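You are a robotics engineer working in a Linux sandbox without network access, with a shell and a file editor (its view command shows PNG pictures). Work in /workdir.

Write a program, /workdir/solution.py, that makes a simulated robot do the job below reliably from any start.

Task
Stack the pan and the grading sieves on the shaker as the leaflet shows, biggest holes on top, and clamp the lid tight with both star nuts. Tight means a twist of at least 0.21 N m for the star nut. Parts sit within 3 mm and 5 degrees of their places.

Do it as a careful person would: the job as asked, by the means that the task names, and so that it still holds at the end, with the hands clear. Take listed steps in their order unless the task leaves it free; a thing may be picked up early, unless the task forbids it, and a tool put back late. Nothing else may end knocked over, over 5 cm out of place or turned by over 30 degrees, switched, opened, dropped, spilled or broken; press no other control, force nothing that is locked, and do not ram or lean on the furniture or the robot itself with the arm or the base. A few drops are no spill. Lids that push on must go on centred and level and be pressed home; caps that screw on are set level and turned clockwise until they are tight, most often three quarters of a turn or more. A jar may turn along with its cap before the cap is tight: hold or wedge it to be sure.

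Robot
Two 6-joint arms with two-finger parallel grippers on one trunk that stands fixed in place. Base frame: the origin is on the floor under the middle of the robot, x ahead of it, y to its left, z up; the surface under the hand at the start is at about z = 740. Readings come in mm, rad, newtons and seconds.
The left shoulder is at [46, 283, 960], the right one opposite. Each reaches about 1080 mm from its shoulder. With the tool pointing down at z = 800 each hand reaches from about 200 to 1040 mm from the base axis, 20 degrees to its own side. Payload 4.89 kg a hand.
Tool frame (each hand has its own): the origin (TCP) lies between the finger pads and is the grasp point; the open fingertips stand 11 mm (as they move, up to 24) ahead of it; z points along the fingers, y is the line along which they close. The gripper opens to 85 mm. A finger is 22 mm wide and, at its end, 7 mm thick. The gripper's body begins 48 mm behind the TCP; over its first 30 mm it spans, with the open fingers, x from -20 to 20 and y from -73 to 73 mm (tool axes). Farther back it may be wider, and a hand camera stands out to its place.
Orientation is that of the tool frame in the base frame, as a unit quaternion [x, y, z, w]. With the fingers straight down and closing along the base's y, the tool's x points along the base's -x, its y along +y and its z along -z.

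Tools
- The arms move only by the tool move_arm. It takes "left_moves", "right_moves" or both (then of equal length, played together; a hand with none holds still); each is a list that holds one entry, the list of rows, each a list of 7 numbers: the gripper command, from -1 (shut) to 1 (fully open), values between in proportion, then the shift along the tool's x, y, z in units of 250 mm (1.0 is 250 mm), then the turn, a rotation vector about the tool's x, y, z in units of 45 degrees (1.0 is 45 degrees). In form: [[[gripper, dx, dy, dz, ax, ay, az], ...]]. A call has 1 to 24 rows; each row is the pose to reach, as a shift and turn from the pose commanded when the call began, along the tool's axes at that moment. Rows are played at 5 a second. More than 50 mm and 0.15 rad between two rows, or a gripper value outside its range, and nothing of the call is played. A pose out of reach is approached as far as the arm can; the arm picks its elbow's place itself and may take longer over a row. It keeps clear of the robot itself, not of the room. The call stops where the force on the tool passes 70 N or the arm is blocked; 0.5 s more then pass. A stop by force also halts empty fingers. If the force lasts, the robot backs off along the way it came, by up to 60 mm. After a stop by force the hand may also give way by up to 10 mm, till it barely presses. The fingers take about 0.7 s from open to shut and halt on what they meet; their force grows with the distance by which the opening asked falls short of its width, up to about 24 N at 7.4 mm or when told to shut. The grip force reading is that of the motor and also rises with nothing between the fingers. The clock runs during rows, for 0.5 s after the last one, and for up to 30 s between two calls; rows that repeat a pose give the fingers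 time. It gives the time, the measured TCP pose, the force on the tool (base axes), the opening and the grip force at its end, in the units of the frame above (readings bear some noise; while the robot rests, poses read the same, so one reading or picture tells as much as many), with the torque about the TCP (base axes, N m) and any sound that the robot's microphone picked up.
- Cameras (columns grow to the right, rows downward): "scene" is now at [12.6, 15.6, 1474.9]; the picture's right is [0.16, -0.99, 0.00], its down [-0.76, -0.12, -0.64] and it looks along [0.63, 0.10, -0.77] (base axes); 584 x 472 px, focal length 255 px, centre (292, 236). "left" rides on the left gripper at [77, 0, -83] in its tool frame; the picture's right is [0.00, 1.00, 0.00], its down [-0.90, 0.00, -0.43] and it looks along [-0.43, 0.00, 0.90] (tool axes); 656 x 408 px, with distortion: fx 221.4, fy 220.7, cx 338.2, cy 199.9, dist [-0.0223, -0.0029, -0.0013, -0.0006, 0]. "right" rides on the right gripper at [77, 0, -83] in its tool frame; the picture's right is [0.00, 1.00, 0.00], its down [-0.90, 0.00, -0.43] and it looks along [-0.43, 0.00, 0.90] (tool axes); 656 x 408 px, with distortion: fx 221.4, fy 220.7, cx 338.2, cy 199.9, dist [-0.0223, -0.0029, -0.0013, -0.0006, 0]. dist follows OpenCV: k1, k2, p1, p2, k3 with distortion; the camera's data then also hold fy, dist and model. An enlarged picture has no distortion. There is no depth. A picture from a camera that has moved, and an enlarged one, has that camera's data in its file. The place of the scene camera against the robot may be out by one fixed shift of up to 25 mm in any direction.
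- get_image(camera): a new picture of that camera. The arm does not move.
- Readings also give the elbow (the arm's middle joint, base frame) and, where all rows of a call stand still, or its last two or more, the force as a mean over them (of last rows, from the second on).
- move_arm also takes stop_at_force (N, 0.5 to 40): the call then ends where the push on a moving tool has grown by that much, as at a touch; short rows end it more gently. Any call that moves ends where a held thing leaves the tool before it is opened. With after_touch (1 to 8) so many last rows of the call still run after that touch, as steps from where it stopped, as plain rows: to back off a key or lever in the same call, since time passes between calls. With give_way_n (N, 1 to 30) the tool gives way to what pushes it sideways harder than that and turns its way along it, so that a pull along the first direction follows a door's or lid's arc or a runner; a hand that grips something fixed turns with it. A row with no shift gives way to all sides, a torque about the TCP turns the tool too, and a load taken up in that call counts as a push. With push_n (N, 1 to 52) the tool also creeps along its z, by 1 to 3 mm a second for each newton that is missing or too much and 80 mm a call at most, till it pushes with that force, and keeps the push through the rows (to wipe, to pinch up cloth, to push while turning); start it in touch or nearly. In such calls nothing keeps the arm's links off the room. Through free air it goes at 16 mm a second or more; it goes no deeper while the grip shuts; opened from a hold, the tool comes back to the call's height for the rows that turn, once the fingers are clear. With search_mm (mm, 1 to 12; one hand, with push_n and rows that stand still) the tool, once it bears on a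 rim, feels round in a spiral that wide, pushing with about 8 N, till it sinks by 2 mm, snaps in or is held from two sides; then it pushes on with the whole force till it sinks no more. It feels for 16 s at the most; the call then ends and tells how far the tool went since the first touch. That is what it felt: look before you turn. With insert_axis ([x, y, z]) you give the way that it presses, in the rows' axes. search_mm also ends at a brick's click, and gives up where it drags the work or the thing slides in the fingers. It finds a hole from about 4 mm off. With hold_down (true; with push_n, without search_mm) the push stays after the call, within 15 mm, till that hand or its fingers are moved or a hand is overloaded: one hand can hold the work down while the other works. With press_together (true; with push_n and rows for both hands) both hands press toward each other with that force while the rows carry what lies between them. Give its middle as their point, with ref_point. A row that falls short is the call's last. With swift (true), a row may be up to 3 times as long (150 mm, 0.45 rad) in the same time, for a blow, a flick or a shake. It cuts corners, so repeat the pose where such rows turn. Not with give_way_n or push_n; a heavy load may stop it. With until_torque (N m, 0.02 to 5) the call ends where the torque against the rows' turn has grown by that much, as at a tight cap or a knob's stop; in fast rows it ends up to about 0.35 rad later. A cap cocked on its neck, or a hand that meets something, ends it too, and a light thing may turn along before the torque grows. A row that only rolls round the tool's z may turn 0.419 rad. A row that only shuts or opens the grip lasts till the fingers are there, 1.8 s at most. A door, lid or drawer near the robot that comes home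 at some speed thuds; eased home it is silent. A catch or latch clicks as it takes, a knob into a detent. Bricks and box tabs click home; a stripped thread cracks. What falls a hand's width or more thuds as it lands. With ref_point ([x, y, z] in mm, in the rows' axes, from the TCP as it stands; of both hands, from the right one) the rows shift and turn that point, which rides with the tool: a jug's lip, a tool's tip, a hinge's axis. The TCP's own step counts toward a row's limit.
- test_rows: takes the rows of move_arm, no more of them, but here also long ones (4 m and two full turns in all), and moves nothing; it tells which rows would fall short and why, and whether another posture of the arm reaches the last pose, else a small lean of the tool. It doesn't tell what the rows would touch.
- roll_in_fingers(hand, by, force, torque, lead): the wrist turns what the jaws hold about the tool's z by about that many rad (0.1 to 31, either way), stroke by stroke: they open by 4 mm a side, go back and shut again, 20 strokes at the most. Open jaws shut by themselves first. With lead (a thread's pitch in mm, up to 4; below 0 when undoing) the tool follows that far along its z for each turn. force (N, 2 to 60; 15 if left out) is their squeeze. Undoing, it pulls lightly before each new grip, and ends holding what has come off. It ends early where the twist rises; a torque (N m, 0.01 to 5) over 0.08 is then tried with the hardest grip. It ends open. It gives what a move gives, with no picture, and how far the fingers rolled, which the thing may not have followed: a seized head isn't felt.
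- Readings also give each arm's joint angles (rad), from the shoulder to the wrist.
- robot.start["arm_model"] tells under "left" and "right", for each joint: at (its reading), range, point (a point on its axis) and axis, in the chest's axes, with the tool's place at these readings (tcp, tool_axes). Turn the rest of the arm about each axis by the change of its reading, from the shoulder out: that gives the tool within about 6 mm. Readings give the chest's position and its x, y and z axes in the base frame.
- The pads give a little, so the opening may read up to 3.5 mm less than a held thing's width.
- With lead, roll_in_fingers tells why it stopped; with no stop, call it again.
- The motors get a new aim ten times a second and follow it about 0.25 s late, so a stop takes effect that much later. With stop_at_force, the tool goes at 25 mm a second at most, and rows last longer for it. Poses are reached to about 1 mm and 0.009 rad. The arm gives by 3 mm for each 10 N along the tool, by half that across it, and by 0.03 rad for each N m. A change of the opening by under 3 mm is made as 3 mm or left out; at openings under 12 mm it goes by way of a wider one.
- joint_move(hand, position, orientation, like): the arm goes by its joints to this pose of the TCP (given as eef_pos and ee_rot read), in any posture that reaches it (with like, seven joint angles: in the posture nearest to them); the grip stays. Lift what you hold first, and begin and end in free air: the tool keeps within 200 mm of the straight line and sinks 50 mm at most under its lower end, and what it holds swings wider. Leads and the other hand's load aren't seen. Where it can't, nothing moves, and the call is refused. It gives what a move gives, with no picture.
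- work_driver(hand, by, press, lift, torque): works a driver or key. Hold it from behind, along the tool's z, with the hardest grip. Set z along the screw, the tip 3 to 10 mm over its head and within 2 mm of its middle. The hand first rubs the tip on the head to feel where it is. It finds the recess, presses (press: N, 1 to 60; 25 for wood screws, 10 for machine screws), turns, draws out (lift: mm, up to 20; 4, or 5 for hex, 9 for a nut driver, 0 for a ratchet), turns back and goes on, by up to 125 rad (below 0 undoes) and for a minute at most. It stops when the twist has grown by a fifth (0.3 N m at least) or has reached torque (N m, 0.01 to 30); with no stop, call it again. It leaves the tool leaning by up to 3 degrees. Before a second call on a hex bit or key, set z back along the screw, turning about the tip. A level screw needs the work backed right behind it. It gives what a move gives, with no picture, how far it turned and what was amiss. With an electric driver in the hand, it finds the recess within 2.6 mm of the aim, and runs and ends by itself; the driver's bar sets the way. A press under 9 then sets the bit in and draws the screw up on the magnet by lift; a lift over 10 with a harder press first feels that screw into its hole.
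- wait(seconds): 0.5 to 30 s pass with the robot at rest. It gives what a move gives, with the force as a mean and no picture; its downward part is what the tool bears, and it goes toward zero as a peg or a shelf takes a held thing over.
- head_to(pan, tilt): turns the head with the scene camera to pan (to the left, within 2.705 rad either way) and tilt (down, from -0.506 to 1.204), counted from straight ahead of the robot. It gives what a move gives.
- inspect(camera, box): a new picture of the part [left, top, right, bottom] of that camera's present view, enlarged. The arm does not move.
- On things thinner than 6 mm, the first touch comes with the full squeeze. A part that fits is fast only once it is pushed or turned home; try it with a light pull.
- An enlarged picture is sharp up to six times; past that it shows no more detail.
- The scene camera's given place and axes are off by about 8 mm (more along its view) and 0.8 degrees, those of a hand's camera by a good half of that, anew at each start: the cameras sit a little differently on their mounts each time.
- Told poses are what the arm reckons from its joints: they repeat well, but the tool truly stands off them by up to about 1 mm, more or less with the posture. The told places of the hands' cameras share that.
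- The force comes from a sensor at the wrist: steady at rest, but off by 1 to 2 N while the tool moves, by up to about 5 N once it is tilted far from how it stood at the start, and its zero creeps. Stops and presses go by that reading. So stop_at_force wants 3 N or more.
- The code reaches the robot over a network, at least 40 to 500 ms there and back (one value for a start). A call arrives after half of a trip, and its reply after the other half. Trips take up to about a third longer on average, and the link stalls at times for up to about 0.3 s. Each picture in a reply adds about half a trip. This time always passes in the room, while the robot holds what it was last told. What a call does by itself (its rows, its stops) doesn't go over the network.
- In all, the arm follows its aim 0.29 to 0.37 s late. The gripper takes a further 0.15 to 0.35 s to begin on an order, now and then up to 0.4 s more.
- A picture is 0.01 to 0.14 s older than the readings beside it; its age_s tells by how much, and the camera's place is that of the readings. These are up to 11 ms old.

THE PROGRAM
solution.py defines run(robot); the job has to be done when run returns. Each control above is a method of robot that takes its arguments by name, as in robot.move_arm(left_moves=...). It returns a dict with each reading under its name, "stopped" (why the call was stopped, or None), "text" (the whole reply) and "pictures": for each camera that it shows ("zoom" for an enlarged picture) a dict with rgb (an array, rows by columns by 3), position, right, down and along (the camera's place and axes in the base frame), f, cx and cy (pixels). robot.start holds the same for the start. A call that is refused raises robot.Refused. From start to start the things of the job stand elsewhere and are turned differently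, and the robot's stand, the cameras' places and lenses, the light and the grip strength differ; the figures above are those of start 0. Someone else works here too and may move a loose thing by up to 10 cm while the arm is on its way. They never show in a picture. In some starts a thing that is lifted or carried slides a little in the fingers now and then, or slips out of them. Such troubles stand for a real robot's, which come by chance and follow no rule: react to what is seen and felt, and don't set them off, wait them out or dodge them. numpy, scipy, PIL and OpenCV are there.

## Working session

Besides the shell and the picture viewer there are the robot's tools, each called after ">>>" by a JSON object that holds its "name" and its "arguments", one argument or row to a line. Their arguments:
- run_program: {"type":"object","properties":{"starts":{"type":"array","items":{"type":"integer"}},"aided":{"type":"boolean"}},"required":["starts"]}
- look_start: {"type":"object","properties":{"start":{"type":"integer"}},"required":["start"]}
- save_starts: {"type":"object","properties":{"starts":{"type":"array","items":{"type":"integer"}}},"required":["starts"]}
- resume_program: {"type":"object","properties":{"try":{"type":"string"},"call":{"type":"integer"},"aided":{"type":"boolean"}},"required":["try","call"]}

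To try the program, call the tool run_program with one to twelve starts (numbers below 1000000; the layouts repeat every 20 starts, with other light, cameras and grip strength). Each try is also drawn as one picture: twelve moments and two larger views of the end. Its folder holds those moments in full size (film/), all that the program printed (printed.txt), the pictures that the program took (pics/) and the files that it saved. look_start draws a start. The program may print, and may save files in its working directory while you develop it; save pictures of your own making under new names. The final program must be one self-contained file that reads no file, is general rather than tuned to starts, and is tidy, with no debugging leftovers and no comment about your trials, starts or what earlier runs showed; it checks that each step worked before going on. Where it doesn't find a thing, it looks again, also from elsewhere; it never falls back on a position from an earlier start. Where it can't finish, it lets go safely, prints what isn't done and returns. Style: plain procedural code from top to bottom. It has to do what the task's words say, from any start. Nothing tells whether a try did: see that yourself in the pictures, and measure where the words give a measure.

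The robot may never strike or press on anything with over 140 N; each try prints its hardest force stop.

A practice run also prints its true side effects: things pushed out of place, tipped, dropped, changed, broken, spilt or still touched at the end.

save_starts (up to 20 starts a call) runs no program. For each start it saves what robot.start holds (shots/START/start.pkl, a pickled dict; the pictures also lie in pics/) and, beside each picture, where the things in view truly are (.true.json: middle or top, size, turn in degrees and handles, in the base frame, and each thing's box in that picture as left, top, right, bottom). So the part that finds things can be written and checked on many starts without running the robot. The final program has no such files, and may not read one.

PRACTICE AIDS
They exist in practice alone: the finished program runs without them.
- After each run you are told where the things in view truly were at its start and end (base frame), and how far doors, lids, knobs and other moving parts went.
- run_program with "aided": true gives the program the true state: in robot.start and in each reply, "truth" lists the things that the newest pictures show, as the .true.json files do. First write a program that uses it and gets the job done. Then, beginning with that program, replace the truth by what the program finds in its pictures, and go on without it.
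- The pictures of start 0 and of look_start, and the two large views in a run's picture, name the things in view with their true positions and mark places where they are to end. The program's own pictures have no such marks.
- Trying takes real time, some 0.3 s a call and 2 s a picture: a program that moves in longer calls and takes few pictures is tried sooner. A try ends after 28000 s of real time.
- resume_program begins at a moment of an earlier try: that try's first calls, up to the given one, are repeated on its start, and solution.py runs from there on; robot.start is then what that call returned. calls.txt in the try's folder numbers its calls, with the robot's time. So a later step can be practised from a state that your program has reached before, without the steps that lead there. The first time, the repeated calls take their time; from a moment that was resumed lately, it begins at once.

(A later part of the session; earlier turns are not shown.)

```bash
cd /workdir && ls && wc -l src/*.py && cat build.sh && ls runs | tail -30
```

```text
__pycache__
build.sh
dev
mont.py
pics
runs
shots
solution.py
src
start0
   62 src/10_head.py
   77 src/20_geom.py
  221 src/30_vision.py
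   78 src/35_spot.py
  158 src/40_room.py
   57 src/50_move.py
  309 src/60_look.py
  287 src/70_handle.py
   54 src/75_stack.py
  149 src/80_nuts.py
   47 src/90_run.py
 1499 total
#!/bin/sh
cd /workdir; if [ "$1" = final ]; then cat src/*.py > solution.py; else cat src/*.py dev/trace.py "$@" > solution.py; fi; python3 -m py_compile solution.py && wc -l solution.py
015_start19
015_start20
015_start22
015_start26
015_start5
015_start7
016_start1
016_start14
016_start15
016_start16
016_start17
016_start18
016_start19
016_start4
016_start5
016_start7
016_start8
016_start9
017_start0
017_start10
017_start11
017_start12
017_start13
017_start17
017_start2
017_start21
017_start3
017_start5
017_start6
017_start8
```

```bash
cd /workdir && cat src/10_head.py src/20_geom.py src/30_vision.py
```

```text
"""Stack the pan and the sieves on the shaker, put the lid on and clamp it with both star nuts.

Lengths are in mm, angles in rad, poses are 4 x 4 matrices. A part's own frame lies at the
middle of its underside with z up. The shaker's frame lies on its deck at the middle of the
seat ring, with the posts on its y axis and x pointing away from the robot.
"""
import cv2
import numpy as np
from scipy import ndimage
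from scipy.optimize import least_squares
from scipy.sparse.csgraph import dijkstra
from scipy.spatial.transform import Rotation

DEG = np.pi / 180

# The leaflet's order from the bottom up: the pan, then holes of 5.6, 6.0, 6.3, 6.7 and 7.1 mm.
STACK = ("pan", "blue sieve", "green sieve", "yellow sieve", "red sieve", "black sieve", "lid")
NUTS = ("first nut", "second nut")
POSTS = {"left post": 1, "right post": -1}

# Sizes of the things.
TABLE_Z = 740.0
DECK_HEIGHT, DECK_HALF = 44.0, (67.0, 92.0)
SEAT_RADII, SEAT_HEIGHT = (49.1, 56.1), 6.0
POST_Y, POST_HEIGHT, POST_RADIUS, POST_TIP_RADIUS = 70.0, 201.0, 4.0, 3.0
RIM_RADII, SIEVE_HEIGHT, STACK_STEP = (48.65, 51.6), 34.0, 28.0
LEDGE_RADII, LEDGE_HEIGHT = (43.5, 49.0), 8.0
BAR_HALF, BAR_TOP, HOLE_RADIUS, LID_RADIUS, DISC_TOP = (85.0, 14.0), 17.0, 4.75, 52.0, 9.0
NUT_HEIGHT, NUT_LEAD_IN, THREAD_PITCH = 20.0, 8.0, 1.25
HUB_RADII, STAR_MIDDLE, STAR_RADIUS, LOBES = (4.3, 9.6), 13.5, 15.6, 0.07
STAR_PROFILE = ((9.6, 7), (13.65, 7), (14.85, 8), (14.85, 18.6), (13.55, 20), (3.97, 20))

# How each part is handled.
#   blocks   cover it: (half length, half width, rounding, top)
#   grip     the TCP's place in it, which repeats `spins` times round its axis
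#   opening  of the fingers around it;  widths  the range that they read when they hold it
#   engages  how far over its seat it first meets what it goes on
#   slides   how far it may shift and turn in the fingers, along and about the tool's axes
SIEVE = {"blocks": ((0, 0, 52, 34),), "grip": (0, 50, 35), "spins": 24, "opening": 26, "widths": (1.5, 9),
         "engages": 6, "slides": (3, 0, 4, 0.02, 0.12, 0)}
LID = {"blocks": ((0, 0, 52, 9), (85, 14, 0, 17), (0, 0, 12, 41)), "grip": (0, 0, 35), "spins": 2,
       "opening": 46, "widths": (20, 33), "engages": 24, "slides": (3, 0.5, 3, 0.03, 0.1, 0.05)}
NUT = {"blocks": ((0, 0, 16, 20),), "grip": (0, 0, 27), "spins": 24, "opening": 44, "widths": (23, 35),
       "engages": NUT_LEAD_IN, "slides": (3, 0.5, 3, 0.03, 0.1, 0.3)}
PARTS = {**dict.fromkeys(STACK, SIEVE), "lid": LID, **dict.fromkeys(NUTS, NUT)}

# Where a part is tried, counted from its seat, while it catches on the way in.
AIMS = ((0, 0), (1.1, 0), (-1.1, 0), (0, 1.1), (0, -1.1), (0, 0), (1.5, 1.5), (-1.5, -1.5), (1.5, -1.5), (-1.5, 1.5))

# The hand's greatest lean near the table, and how far ahead of the TCP the pads hold a thing.
LEAN_LIMIT, PAD_DEPTH = 45 * DEG, 16.0

# Twists of a nut in N m: it has met the lid, what the task asks, what it is tightened to.
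SNUG, TIGHT, TIGHTEN_TO = 0.12, 0.21, 0.32

# Sizes of the arms.
ARMS, OTHER = {"left": 1, "right": -1}, {"left": "right", "right": "left"}
SHOULDER = (60.0, 420.0, 960.0)
UPPER_ARM, FOREARM, WRIST_LINK, WRIST_OFFSET, HAND_LENGTH = 425.0, 392.0, 100.0, 134.0, 242.0
ROLL_LIMIT = 168 * DEG
ROW_SHIFT, ROW_TURN, ROW_ROLL = 46.0, 0.135, 0.41
MARGIN = 20.0


# ---------------------------------------------------------------- poses

def pose(shift=(0, 0, 0), turn=(0, 0, 0)):
    """Pose, or stack of poses, from a shift and a rotation vector."""
    shift, turn = np.broadcast_arrays(np.array(shift, float), np.array(turn, float))
    matrix = np.zeros(shift.shape[:-1] + (4, 4))
    matrix[..., :3, :3] = Rotation.from_rotvec(turn.reshape(-1, 3).copy()).as_matrix().reshape(turn.shape + (3,))
    matrix[..., :3, 3] = shift
    matrix[..., 3, 3] = 1
    return matrix


def placed(frame, points):
    """Points (N x 3) of a frame, or of each of a stack of frames, in the base frame."""
    return np.asarray(points, float) @ np.swapaxes(frame[..., :3, :3], -1, -2) + frame[..., None, :3, 3]


def relative(frame, other):
    return np.linalg.inv(frame) @ other


def raised(frame, height):
    return pose((0, 0, height)) @ frame


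def spun(frame, angle):
    return frame @ pose(turn=np.multiply.outer(angle, (0, 0, 1)))


def tilt_of(frame):
    return np.arccos(np.clip(frame[..., 2, 2], -1, 1))


def wrapped(angle):
    return (angle + np.pi) % (2 * np.pi) - np.pi


def length(vectors):
    return np.linalg.norm(vectors, axis=-1)


def unit(vectors):
    return vectors / np.maximum(length(vectors), 1e-9)[..., None]


def lean_to(up):
    """The level rotation vector that leans the base's z to the unit vector up."""
    return unit(np.cross((0, 0, 1), up)) * np.arccos(np.clip(up[..., 2:], -1, 1))


def yaw_of(frame):
    """The turn about z that is left of a pose once its lean is taken out."""
    return np.arctan2(frame[..., 1, 0] - frame[..., 0, 1], frame[..., 0, 0] + frame[..., 1, 1])


def toppled(name, frame):
    return name in NUTS and tilt_of(frame) > 20 * DEG


def star_height(tilt):
    """How high the middle of a nut's star is over what the nut lies on."""
    on_hub = HUB_RADII[1] * np.sin(tilt) + STAR_MIDDLE * np.cos(tilt)
    return max(on_hub, STAR_RADIUS * np.sin(tilt) + (NUT_HEIGHT - STAR_MIDDLE) * abs(np.cos(tilt)))


def resting(foot, tilt, spin):
    """Pose of a nut that lies with its star over the level pose foot."""
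    return spun(foot @ pose((0, 0, star_height(tilt)), (0, tilt, 0)), spin) @ pose((0, 0, -STAR_MIDDLE))


def footing(name, frame):
    """The level pose under the star of a toppled nut; for anything else its own pose."""
    if not toppled(name, frame):
        return frame
    return pose(placed(frame, [(0, 0, STAR_MIDDLE)])[0] - (0, 0, star_height(tilt_of(frame))))


# ---------------------------------------------------------------- pictures

def told_camera(picture):
    axes = np.column_stack([picture["right"], picture["down"], picture["along"]])
    return pose(picture["position"], Rotation.from_matrix(axes).as_rotvec())


def make_view(picture, camera):
    return {"rgb": np.ascontiguousarray(picture["rgb"], np.uint8), "camera": camera,
            "focal": np.array([picture["f"], picture.get("fy", picture["f"])]),
            "centre": np.array([picture["cx"], picture["cy"]]) - 0.5,
            "dist": picture.get("dist"), "edges": {}}


def project(view, points):
    """Pixels of points in the base frame; far outside the picture for points out of sight."""
    local = (points - view["camera"][:3, 3]) @ view["camera"][:3, :3]
    flat = local[..., :2] / np.maximum(local[..., 2:], 1e-3)
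    if view["dist"] is not None:
        k1, k2, p1, p2, k3 = view["dist"]
        x, y = flat[..., 0], flat[..., 1]
        r2 = x * x + y * y
        gain = 1 + r2 * (k1 + r2 * (k2 + r2 * k3))
        bent = np.stack([x * gain + 2 * p1 * x * y + p2 * (r2 + 2 * x * x),
                         y * gain + 2 * p2 * x * y + p1 * (r2 + 2 * y * y)], -1)
        flat = np.where(r2[..., None] < 5, bent, flat)
    return flat * view["focal"] + view["centre"]


def in_picture(view, pixels, border=0):
    size = np.array(view["rgb"].shape[1::-1]) - 1
    return ((pixels >= border) & (pixels <= size - border)).all(-1)


def sample(image, pixels):
    grid = np.clip(pixels, -9, 9999).astype(np.float32).reshape(-1, pixels.shape[-2], 2)
    values = cv2.remap(image, grid, None, cv2.INTER_LINEAR)
    return values.reshape(pixels.shape[:-1] + image.shape[2:])


def pixels_per_mm(view, point):
    return view["focal"][0] / max((point - view["camera"][:3, 3]) @ view["camera"][:3, 2], 20)


def behind_hand(view, points):
    """Which of the points the fingers or the gripper's body hide from the hand's camera."""
    hidden = np.zeros(points.shape[:-1], bool)
    if "tool" not in view:
        return hidden
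    local = (points - view["tool"][:3, 3]) @ view["tool"][:3, :3]
    eye = relative(view["tool"], view["camera"])[:3, 3]
    for x, tips in ((19, -12), (12, 25), (0, 25), (-12, 25)):
        share = (eye[0] - x) / np.maximum(eye[0] - local[..., 0], 1e-6)
        crossing = eye + share[..., None] * (local - eye)
        outward, z = np.abs(crossing[..., 1]) - view["width"] / 2, crossing[..., 2]
        finger = (z < tips) & (outward > -1) & (outward < 9 + 0.55 * (25 - z))
        hidden |= (share < 1) & (finger | (z < -49))
    return hidden


def edge_field(view, blur):
    """Per pixel: the colour gradient's doubled direction, faded out where it is weak, and its size."""
    if blur not in view["edges"]:
        smooth = cv2.GaussianBlur(np.sqrt(view["rgb"].astype(np.float32) + 8), (0, 0), blur)
        gx, gy = cv2.Sobel(smooth, -1, 1, 0), cv2.Sobel(smooth, -1, 0, 1)
        xx, yy, xy = (gx * gx).sum(2), (gy * gy).sum(2), (gx * gy).sum(2)
        size = np.sqrt(xx + yy) + 1e-6
        fade = 1 / (size * (size + 2.5 * np.median(size)))
        view["edges"][blur] = np.dstack([(xx - yy) * fade, 2 * xy * fade, size])
    return view["edges"][blur]


def edge_match(field, normals):
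    """From -1 to 1: how well sampled edges run across the given normals."""
    nx, ny = normals[..., 0], normals[..., 1]
    return field[..., 0] * (nx * nx - ny * ny) + field[..., 1] * 2 * nx * ny


# ---------------------------------------------------------------- outlines and their fit
# An outline is an array N x 2 x 3: points on a part's edges, each with a near neighbour.

def circle(radius, z, count, middle=(0, 0), lobes=0.0):
    angle = np.linspace(0, 2 * np.pi, count, endpoint=False)[:, None] + (0, 0.002)
    radius = radius * (1 + lobes * np.cos(6 * angle))
    return np.stack([middle[0] + radius * np.cos(angle), middle[1] + radius * np.sin(angle),
                     np.full_like(angle, z)], -1)


def rectangle(half, z, spacing):
    corners = np.array([(x * half[0], y * half[1], z) for x, y in ((1, 1), (-1, 1), (-1, -1), (1, -1))])
    sides = []
    for first, last in zip(corners, np.roll(corners, -1, 0)):
        share = np.linspace(0.07, 0.93, max(12, int(length(last - first) / spacing)))[:, None] + (0, 0.001)
        sides.append(first + share[..., None] * (last - first))
    return np.concatenate(sides)


def nut_contour(eye):
    """The contours of a nut's star and hub, seen from any side."""
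    rings = np.stack([circle(radius, z, 132, lobes=LOBES) for radius, z in STAR_PROFILE])
    outward = np.cross(rings[:-1, :, 1] - rings[:-1, :, 0], np.diff(rings[:, :, 0], axis=0))
    shows = (outward * (eye - rings[:-1, :, 0])).sum(-1) > 0
    edges = [rings[1:-1][shows[1:] != shows[:-1]], circle(HUB_RADII[1], 0, 80)]
    if eye[2] < -0.3 * length(eye):
        edges.append(circle(HUB_RADII[0], 0, 36))
    for ring, height in ((circle(HUB_RADII[1], 0, 132), 6), (rings[2], 10)):
        aside = np.cross(unit((ring[:, 0] - eye) * (1, 1, 0)), eye)[:, 2]
        line = np.linspace(1, height, int(2 * height * length(unit(eye)[:2])))[:, None] + (0, 0.01)
        edges += [ring[index, 0] + line[..., None] * (0, 0, 1) for index in (aside.argmin(), aside.argmax())]
    edges = np.concatenate(edges)
    rays = edges[:, :1] + np.arange(1, 32)[:, None] * unit(eye - edges[:, :1])
    radius, z = length(rays[..., :2]), rays[..., 2]
    inside = (z < NUT_HEIGHT) & ((z > 0) & (radius < 9.4) | (z > STAR_PROFILE[0][1]) & (radius < 13.5))
    return edges[~inside.any(1)]


def outline_of(name, eye):
    """The edges of a thing that show from the point eye, given in the thing's frame."""
    if name == "shaker":
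        rings = [circle(radius, SEAT_HEIGHT, 120) for radius in SEAT_RADII]
        for ring, outward in zip(rings, (-1, 1)):
            wall_shows = outward * ((eye[:2] - ring[:, 0, :2]) * ring[:, 0, :2]).sum(1) > 0
            ring[wall_shows, :, 2] = 0
        return np.concatenate(rings)
    if name == "post":
        across = POST_RADIUS * unit(np.array([-eye[1], eye[0], 0]))
        axis = (np.linspace(-22, -4, 14)[:, None] + (0, 0.01))[..., None] * (0, 0, 1)
        return np.concatenate([circle(POST_TIP_RADIUS, 0, 48), axis + across, axis - across])
    if name == "lid":
        disc = circle(LID_RADIUS, DISC_TOP, 70)
        holes = [circle(HOLE_RADIUS, BAR_TOP, 30, (x, 0)) for x in (POST_Y, -POST_Y)]
        return np.concatenate([rectangle(BAR_HALF, BAR_TOP, 4), disc[np.abs(disc[:, 0, 1]) > 20]] + holes)
    if name == "toppled nut":
        return nut_contour(eye)
    if name in NUTS:
        return np.concatenate([circle(*STAR_PROFILE[-2], 132, lobes=LOBES), circle(*STAR_PROFILE[-1], 66, lobes=LOBES)])
    rim = [circle(RIM_RADII[0], SIEVE_HEIGHT - 0.5, 110), circle(RIM_RADII[1], SIEVE_HEIGHT, 110)]
    ledge = np.concatenate([circle(radius, LEDGE_HEIGHT, 110) for radius in LEDGE_RADII])
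    at_rim = ledge[:, 0] + (eye - ledge[:, 0]) * (SIEVE_HEIGHT - LEDGE_HEIGHT) / max(eye[2] - LEDGE_HEIGHT, 1)
    shoulder = circle(RIM_RADII[1], SEAT_HEIGHT, 110)
    facing = ((eye[:2] - shoulder[:, 0, :2]) * unit(shoulder[:, 0, :2])).sum(1)
    return np.concatenate(rim + [ledge[length(at_rim[:, :2]) < RIM_RADII[0] - 2], shoulder[facing > 0.08 * eye[2]]])


def drawn(view, outline, frame):
    """Pixels and unit normals of an outline at a pose, or at each of a stack of poses."""
    pixels = project(view, placed(frame, outline[:, 0]))
    along = unit(project(view, placed(frame, outline[:, 1])) - pixels)
    return pixels, along[..., ::-1] * (1, -1)


def unhidden(view, outline, frame):
    points = placed(frame, outline[:, 0])
    return outline[in_picture(view, project(view, points), 4) & ~behind_hand(view, points)]


def nearest_edges(view, pixels, normals, reach):
    """The best edge within reach pixels along each normal, and which points have one."""
    steps = np.linspace(-reach, reach, int(8 * reach) + 1)
    field = sample(edge_field(view, 1.2), pixels[:, None] + steps[:, None] * normals[:, None])
    match = edge_match(field, normals[:, None])
    size = ndimage.gaussian_filter1d(field[..., 2], 2, axis=1, mode="nearest")
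    peak = (size == ndimage.maximum_filter1d(size, 3, axis=1)) & (match > 0.3)
    peak[:, [0, -1]] = False
    best = (peak * match * np.exp(-(steps / reach) ** 2)).argmax(1)
    return pixels + steps[best, None] * normals, peak.any(1)


def search_outline(view, outline, frames_at, spread, blurs):
    """Evolve a crowd of parameter sets, from blurred edges to sharp ones; gives the best set."""
    rng = np.random.default_rng(0)
    crowd = rng.normal(size=(4000, 6)) * spread * rng.uniform(0.1, 1.3, (4000, 1))
    for blur in np.repeat(blurs, 4):
        pixels, normals = drawn(view, outline, frames_at(crowd))
        score = edge_match(sample(edge_field(view, blur), pixels), normals).mean(1)
        score -= 0.003 * ((crowd / spread) ** 2).sum(1)
        elite = crowd[np.argsort(-score)[:40]]
        a, b, c = elite[rng.integers(40, size=(3, 500))]
        children = a + (b - c) * rng.uniform(0, 0.8, (500, 1)) + rng.normal(size=(500, 6)) * spread * 0.02
        crowd = np.vstack([elite, children])
    return elite[0]


def fit_thing(view, name, guess, spread, pivot=None):
    """Pose of a thing near a guess, and the share of its outline that lies on edges.

    spread tells how far it may have shifted along and turned about the axes of pivot.
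    """
    outline = outline_of(name, relative(guess, view["camera"])[:3, 3])
    pivot = guess if pivot is None else pivot
    spread, rest = np.maximum(spread, 1e-3), relative(pivot, guess)

    def frames_at(x):
        return pivot @ pose(x[..., :3], x[..., 3:]) @ rest

    shown = unhidden(view, outline, guess)
    if len(shown) < 0.3 * len(outline):
        return guess, 0.0
    coarse = min(0.06 * length(outline[:, 0, :2]).max(), 1.2) * pixels_per_mm(view, guess[:3, 3])
    x = search_outline(view, shown, frames_at, spread, np.geomspace(max(coarse, 1.5), 1.5, 4).round(1))
    outline = outline_of(name, relative(frames_at(x), view["camera"])[:3, 3])
    shown = unhidden(view, outline, frames_at(x))
    if len(shown) < 0.3 * len(outline):
        return guess, 0.0
    for reach in (4, 3, 2.5):
        pixels, normals = drawn(view, shown, frames_at(x))
        edges, found = nearest_edges(view, pixels, normals, reach)

        def misfit(x):
            gaps = ((project(view, placed(frames_at(x), shown[:, 0])) - edges) * normals).sum(1)
            return np.concatenate([gaps[found], 1.5 * x / spread])

        x = least_squares(misfit, x, x_scale=spread, loss="soft_l1", f_scale=0.6).x
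    return frames_at(x), (np.abs(misfit(x)[:-6]) < 1.3).sum() / len(shown)


def line_of_sight(view, frame):
    """A pose at the frame's origin whose z points to the camera."""
    return pose(frame[:3, 3], lean_to(unit(view["camera"][:3, 3] - frame[:3, 3])))
```

```bash
cd /workdir && cat src/35_spot.py src/40_room.py src/50_move.py
```

```text
# ---------------------------------------------------------------- spotting things by colour
# A look is a set of rings around a thing's axis: (colour, height, from radius, to radius, weight).
# A weight below zero counts against the colour; "edge" stands for edges that run along the ring.

LOOKS = {
    "shaker": (("dim", 47, 50, 55, 1), ("edge", 47, 46, 59, 1), ("grey", 47, 0, 42, 1),
               ("dim", 47, 0, 42, -2), ("grey", 47, 61, 66, 2), ("dim", 47, 61, 66, -1)),
    "pan": (("edge", 34, 48, 54, 1.5), ("grey", 12, 0, 30, 1), ("black", 12, 0, 45, -3),
            ("black", 28, 48, 52, -1.5), ("coloured", 34, 36, 62, -8), ("wood", 12, 68, 80, 0.5)),
    "lid": (("grey", 22, 26, 42, 1), ("black", 34, 0, 9, 1), ("black", 22, 30, 60, -3),
            ("edge", 9, 49, 55, 0.5), ("wood", 22, 68, 80, 0.7)),
    "black sieve": (("black", 22, 48, 52, 1.5), ("edge", 34, 48, 54, 0.5), ("wood", 22, 70, 80, 0.7)),
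    **dict.fromkeys(NUTS, (("black", 13, 0, 12, 1), ("dim", 13, 10, 15, 2), ("black", 13, 23, 32, -4),
                           ("edge", 13, 13, 19, 1), ("coloured", 13, 0, 30, -2), ("wood", 13, 23, 40, 0.2))),
    "toppled nut": (("black", 13, 0, 16, 0.7), ("dim", 13, 0, 15, 1), ("black", 13, 23, 30, -3),
                    ("edge", 13, 12, 19, 1), ("grey", 13, 0, 12, -0.5)),
    **{colour + " sieve": ((colour, 22, 48, 52, 1), (colour, 22, 0, 22, -1), (colour, 22, 72, 80, -1))
       for colour in ("blue", "green", "yellow", "red")}}


def ramp(values, low, high):
    return np.clip((values - low) / (high - low), 0, 1)


def colours_of(view):
    """Maps from 0 to 1 for each colour, judged against the wood of the table in the same picture."""
    if "colours" not in view:
        logs = np.log(cv2.GaussianBlur(view["rgb"].astype(np.float32), (0, 0), 0.6) + 10)
        a, b = logs[..., 0] - logs[..., 1], logs[..., 1] - logs[..., 2]
        woody = (np.abs(a - 0.27) < 0.17) & (np.abs(b - 0.52) < 0.25) & (logs[..., 0] > 4.6)
        wood = np.median(logs[woody], 0) if woody.mean() > 0.05 else np.log(np.float32([185, 145, 90]))
        a, b = a - wood[0] + wood[1], b - wood[1] + wood[2]
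        maps = {"blue": ramp(a, -0.3, -0.5) * ramp(b, -0.55, -0.75),
                "green": ramp(a, -0.35, -0.55) * ramp(b, -0.35, -0.15),
                "yellow": ramp(b - 1.3 * a, 0.2, 0.55) * ramp(a, -0.35, -0.2),
                "red": ramp(a, 0.45, 0.75)}
        maps["coloured"] = np.clip(sum(maps.values()), 0, 1)
        maps["black"] = ramp(logs.max(2) - wood[0], -0.6, -1.1) * (1 - maps["coloured"])
        maps["dim"] = ramp(logs.max(2) - wood[0], 0.0, -0.5)
        rest = 1 - maps["coloured"] - maps["black"]
        maps["grey"] = rest * ramp(a + b, -0.18, -0.36)
        maps["wood"] = rest - maps["grey"]
        view["colours"] = maps
    return view["colours"]


def spot(view, name, middle, reach):
    """Likely places of a thing within reach of middle and level with it: (score, place), best first."""
    steps = np.arange(-reach - 81, reach + 82, 3.0)
    grid = np.stack(np.broadcast_arrays(middle[0] + steps[:, None], middle[1] + steps, middle[2]), -1)
    down, across = np.mgrid[-81:82:3, -81:82:3].astype(np.float32)
    radius, doubled = np.hypot(down, across), 2 * np.arctan2(down, across)
    shown = (in_picture(view, project(view, grid)) & ~behind_hand(view, grid)).astype(np.float32)
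    score = (np.hypot(steps[:, None], steps) < reach).astype(np.float32)
    pixels = {height: project(view, grid + (0, 0, height)) for height in {ring[1] for ring in LOOKS[name]}}
    for colour, height, inner, outer, weight in LOOKS[name]:
        ring = ((radius >= inner) & (radius <= outer)).astype(np.float32)
        ring /= ring.sum()
        if colour == "edge":
            field = edge_field({"rgb": sample(view["rgb"], pixels[height]), "edges": {}}, 0.7)
            share = (cv2.filter2D(field[..., 0] * shown, -1, ring * np.cos(doubled))
                     + cv2.filter2D(field[..., 1] * shown, -1, ring * np.sin(doubled))) / 0.7
        else:
            share = cv2.filter2D(sample(colours_of(view)[colour], pixels[height]) * shown, -1, ring)
        share = np.clip(share / np.maximum(cv2.filter2D(shown, -1, ring), 0.6), 0.05, 1)
        score *= (share if weight > 0 else 1.05 - share) ** abs(weight)
    score = 0.8 * score + 0.2 * cv2.GaussianBlur(score, (0, 0), 2)
    peaks = (score == ndimage.maximum_filter(score, 17 if "nut" in name else 45)) & (score > 0.1)
    order = np.argsort(-score[peaks])[:8]
    return list(zip(score[peaks][order], grid[peaks][order]))


def ring_name(view, place):
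    """Which sieve's colour shows at a place; the pan has none of them."""
    scores = {name: max([0] + [score for score, _ in spot(view, name, place, 15)]) for name in STACK[1:-1]}
    return max(scores, key=scores.get) if max(scores.values()) > 0.18 else "pan"


# ---------------------------------------------------------------- the arms and the room around them
# A station is a tool pose as six numbers: its place, its lean about x and y, and its yaw.

DOWN = pose(turn=(0, np.pi, 0))


def shoulder_of(arm):
    return np.multiply(SHOULDER, (1, ARMS[arm], 1))


def posture(arm, tools):
    """The arm's joints for tool poses, its heading, its wrist's roll and the reach that it has to spare."""
    shoulder = shoulder_of(arm)
    wrist = tools[..., :3, 3] - HAND_LENGTH * tools[..., :3, 2]
    out = (wrist - shoulder)[..., :2]
    heading = (np.arctan2(out[..., 1], out[..., 0])
               + ARMS[arm] * np.arcsin(np.minimum(WRIST_OFFSET / length(out), 1)))
    across = np.stack([-np.sin(heading), np.cos(heading), 0 * heading], -1)
    link = unit(np.cross(tools[..., :3, 2], across))
    knuckle = wrist - WRIST_LINK * link
    cuff = knuckle + ARMS[arm] * WRIST_OFFSET * across
    span, along = length(cuff - shoulder)[..., None], unit(cuff - shoulder)
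    foot = (UPPER_ARM ** 2 - FOREARM ** 2 + span ** 2) / (2 * span)
    elbow = shoulder + foot * along + np.sqrt(np.maximum(UPPER_ARM ** 2 - foot ** 2, 0)) * np.cross(along, across)
    roll = np.arctan2((link * tools[..., :3, 1]).sum(-1), -(link * tools[..., :3, 0]).sum(-1))
    spare = np.minimum(UPPER_ARM + FOREARM - 2 - span[..., 0], length(out) - 270)
    return {"joints": (wrist, knuckle, cuff, elbow), "heading": heading, "roll": roll,
            "spare": np.minimum(spare, 200 * (ROLL_LIMIT - np.abs(roll)))}


def station_of(arm, tools):
    upright, heading = tools @ DOWN, posture(arm, tools)["heading"]
    yaw = heading + wrapped(yaw_of(upright) - heading)
    return np.concatenate([tools[..., :3, 3], lean_to(upright[..., :3, 2])[..., :2], yaw[..., None]], -1)


def tools_at(stations):
    return spun(pose(stations[..., :3], stations[..., 3:] * (1, 1, 0)), stations[..., 5]) @ DOWN


def rows_between(first, last):
    return np.maximum(length((last - first)[..., :3]) / ROW_SHIFT, length((last - first)[..., 3:]) / ROW_TURN)


def tool_of(job, arm):
    now = job["now"]
    return pose(now[arm + "_eef_pos"], Rotation.from_quat(now[arm + "_ee_rot"]).as_rotvec())


def parking(arm):
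    return tools_at(np.array([390, 480 * ARMS[arm], 1060, 0, 0, 0.0]))


def post_tip(shaker, post):
    return shaker @ pose((0, POSTS[post] * POST_Y, POST_HEIGHT))


def arm_balls(arm, tools, width, held=None):
    """Middles and radii of balls that cover the arm, the hand and what it holds."""
    finger = ((6.5, 3.5, 18, 7), (-6.5, 3.5, 18, 7), (0, 4, 5, 12), (0, 8, -12, 17), (0, 12, -42, 24))
    fingers = [(x, side * (width / 2 + out), z, radius) for side in (1, -1) for x, out, z, radius in finger]
    hand = np.array(fingers + [(0, 0, z, 43) for z in (-85, -115, -145, -175, -205)]
                    + [(77, 0, -88, 24), (60, 0, -125, 26)])
    wrist, knuckle, cuff, elbow = posture(arm, tools)["joints"]
    links = [wrist + share * (knuckle - wrist) for share in (0, 0.4, 0.8, 1.2)]
    links += [knuckle + share * (cuff - knuckle) for share in (0.3, 0.6, 0.9, 1.2)]
    links += [cuff + share * (elbow - cuff) for share in np.linspace(0.1, 1, 9)]
    middles = [placed(tools, hand[:, :3]), np.stack(links, -2)]
    radii = [hand[:, 3], np.full(len(links), 45)]
    if held:
        for half_x, half_y, rounding, _ in PARTS[held["name"]]["blocks"]:
            edge = rectangle((half_x, half_y), DISC_TOP, 20)[::2] if half_x else circle(rounding, 0, 16)
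            middles.append(placed(tools @ held["pose"], edge[:, 0]))
            radii.append(np.zeros(len(edge)))
    return np.concatenate(middles, -2), np.concatenate(radii)


def obstacles(job):
    """Blocks by name, with the frame they stand in.

    The leaflet and the tins stand at the back: a slope shuts that off, as far as the part to fetch allows.
    """
    shaker = job["shaker"]
    foot, head = np.maximum(shaker[0, 3] + (185, 275), min(job["fetching at"] + 75, shaker[0, 3] + 335))
    back = pose((foot, 0, shaker[2, 3] - DECK_HEIGHT), (0, np.arctan2(head - foot, 270), 0))
    found = {"table": (shaker, [(2000, 2000, 0, -DECK_HEIGHT)]),
             "back": (back @ pose((1000, 0, 0)), [(1000, 2000, 0, 3000)]),
             "deck": (shaker, [(*DECK_HALF, 0, 0), (58, 116, 0, 8 - DECK_HEIGHT), (0, 0, 56, SEAT_HEIGHT)])}
    found.update({post: (post_tip(shaker, post), [(0, 0, POST_RADIUS, 0)]) for post in POSTS})
    found.update({name: (footing(name, frame), PARTS[name]["blocks"]) for name, frame in job["things"].items()})
    return found


def block_gaps(job, points, without=None, floor=0):
    """Distance of points from the nearest obstacle that stands higher than floor."""
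    gaps = np.full(points.shape[:-1], np.inf)
    for name, (frame, blocks) in obstacles(job).items():
        blocks = [block for block in blocks if name != without and frame[2, 3] + block[3] > floor]
        if blocks:
            x, y, z = np.moveaxis((points - frame[:3, 3]) @ frame[:3, :3], -1, 0)
            for half_x, half_y, rounding, top in blocks:
                beside = corner_gap(np.abs(x) - half_x, np.abs(y) - half_y) - rounding
                gaps = np.minimum(gaps, corner_gap(beside, z - top))
    return gaps


def corner_gap(a, b):
    return np.hypot(np.maximum(a, 0), np.maximum(b, 0)) + np.minimum(np.maximum(a, b), 0)


def clearance(job, arm, tools, width, held=None, without=None, floor=0):
    """For each tool pose the arm's distance from anything else; far below zero where it cannot reach."""
    middles, radii = arm_balls(arm, tools, width, held)
    others, their_radii = arm_balls(OTHER[arm], parking(OTHER[arm]), 85)
    squares = (middles ** 2).sum(-1)[..., None] + (others ** 2).sum(-1) - 2 * middles @ others.T
    apart = (np.sqrt(np.abs(squares)) - their_radii).min(-1) - MARGIN
    gaps = (np.minimum(block_gaps(job, middles, without, floor), apart) - radii).min(-1)
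    return np.where(posture(arm, tools)["spare"] >= 0, gaps, -999)


def route(job, arm, goal, width):
    """Stations of a short clear way from where the tool is to a goal pose, or None."""
    held, rng = job[arm]["held"], np.random.default_rng(0)
    ends = station_of(arm, np.stack([tool_of(job, arm), goal]))
    end_gaps = clearance(job, arm, tools_at(ends), width, held)
    if end_gaps[1] < 0:
        return None

    def clear(stations):
        eased = np.maximum(end_gaps, -30) - 3 + 2 * rows_between(stations[:, None], ends)
        return clearance(job, arm, tools_at(stations), width, held) >= np.minimum(eased.min(1), MARGIN)

    between = ends[0] + np.linspace(0, 1, 4)[:, None] * (ends[1] - ends[0])
    detours = np.array([(-back, 0, up, 0, 0, 0) for back in (0, 70, 160, 280) for up in (0, 30, 110, 200)])
    scattered = ends[0] + rng.uniform(0, 1, (160, 1)) * (ends[1] - ends[0])
    scattered += rng.normal(size=(160, 6)) * (130, 150, 0, 0.1, 0.1, 0.6) + (-60, 0, 0, 0, 0, 0)
    scattered[:, 2] += rng.exponential(60, 160)
    nodes = np.vstack([(between[:, None] + detours[1:]).reshape(-1, 6), scattered])
    nodes = np.vstack([ends, nodes[clear(nodes)]])
    costs = rows_between(nodes[:, None], nodes) + 0.004 * length(nodes[:, None, :3] - nodes[:, :3]) + 2
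    checked = np.zeros(costs.shape, bool)
    for _ in range(1500):
        totals, before = dijkstra(costs, indices=1, return_predecessors=True)
        if np.isinf(totals[0]):
            break
        way = [0]
        while way[-1] != 1:
            way.append(before[way[-1]])
        for a, b in zip(way, way[1:]):
            count = int(5 * rows_between(nodes[a], nodes[b])) + 3
            if not checked[a, b] and not clear(np.linspace(nodes[a], nodes[b], count)[1:-1]).all():
                costs[a, b] = costs[b, a] = np.inf
            checked[a, b] = checked[b, a] = True
        if np.isfinite(costs[way[:-1], way[1:]]).all():
            return nodes[way]
    return None


# ---------------------------------------------------------------- moving

def send(job, arm, steps, widths, **options):
    """One call with steps from the commanded pose; tells whether it ran to its end."""
    turns = Rotation.from_matrix(steps[:, :3, :3]).as_rotvec()
    grips = np.broadcast_to(widths, len(steps)) / 42.5 - 1
    return send_rows(job, arm, np.column_stack([grips, steps[:, :3, 3] / 250, turns / (45 * DEG)]), **options)


def send_rows(job, arm, rows, **options):
    job["now"] = job["robot"].move_arm(**{arm + "_moves": [rows.tolist()]}, **options)
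    job[arm].update(width=(rows[-1, 0] + 1) * 42.5, parked=False)
    return not job["now"]["stopped"]


def follow(job, arm, stations, width=None, step=ROW_SHIFT, **options):
    """Go through stations in straight lines, resting at each; tells whether nothing stopped the arm."""
    width = job[arm]["width"] if width is None else width
    rows = []
    for first, last in zip(stations, stations[1:]):
        count = int(max(rows_between(first, last), length((last - first)[:3]) / step)) + 1
        rows += [*np.linspace(first, last, count + 1)[1:], last]
    for batch in np.array_split(np.array(rows + rows[-1:]), len(rows) // 24 + 1):
        if not send(job, arm, relative(tool_of(job, arm), tools_at(batch)), width, **options):
            return False
    return True


def straight(job, arm, goal, **options):
    return follow(job, arm, station_of(arm, np.stack([tool_of(job, arm), goal])), **options)


def set_fingers(job, arm, width):
    send(job, arm, pose(np.zeros((3, 3))), width)


def go_round(job, arm, goal, width=None):
    """Bring the tool to a pose by a clear way; tells whether it arrived."""
    stations = route(job, arm, goal, job["now"][arm + "_width"] if width is None else width)
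    if stations is None or not follow(job, arm, stations, width):
        return False
    return length(relative(tool_of(job, arm), goal)[:3, 3]) < 8


def park(job, arm):
    if not job[arm]["parked"]:
        if not (go_round(job, arm, parking(arm)) or go_round(job, arm, parking(arm))):
            raise RuntimeError(f"the {arm} arm cannot get out of the way")
        job[arm]["parked"] = True


def travel(job, arm, goal, width=None):
    """The arms work one at a time: the other one is parked first."""
    park(job, OTHER[arm])
    return go_round(job, arm, goal, width)
```

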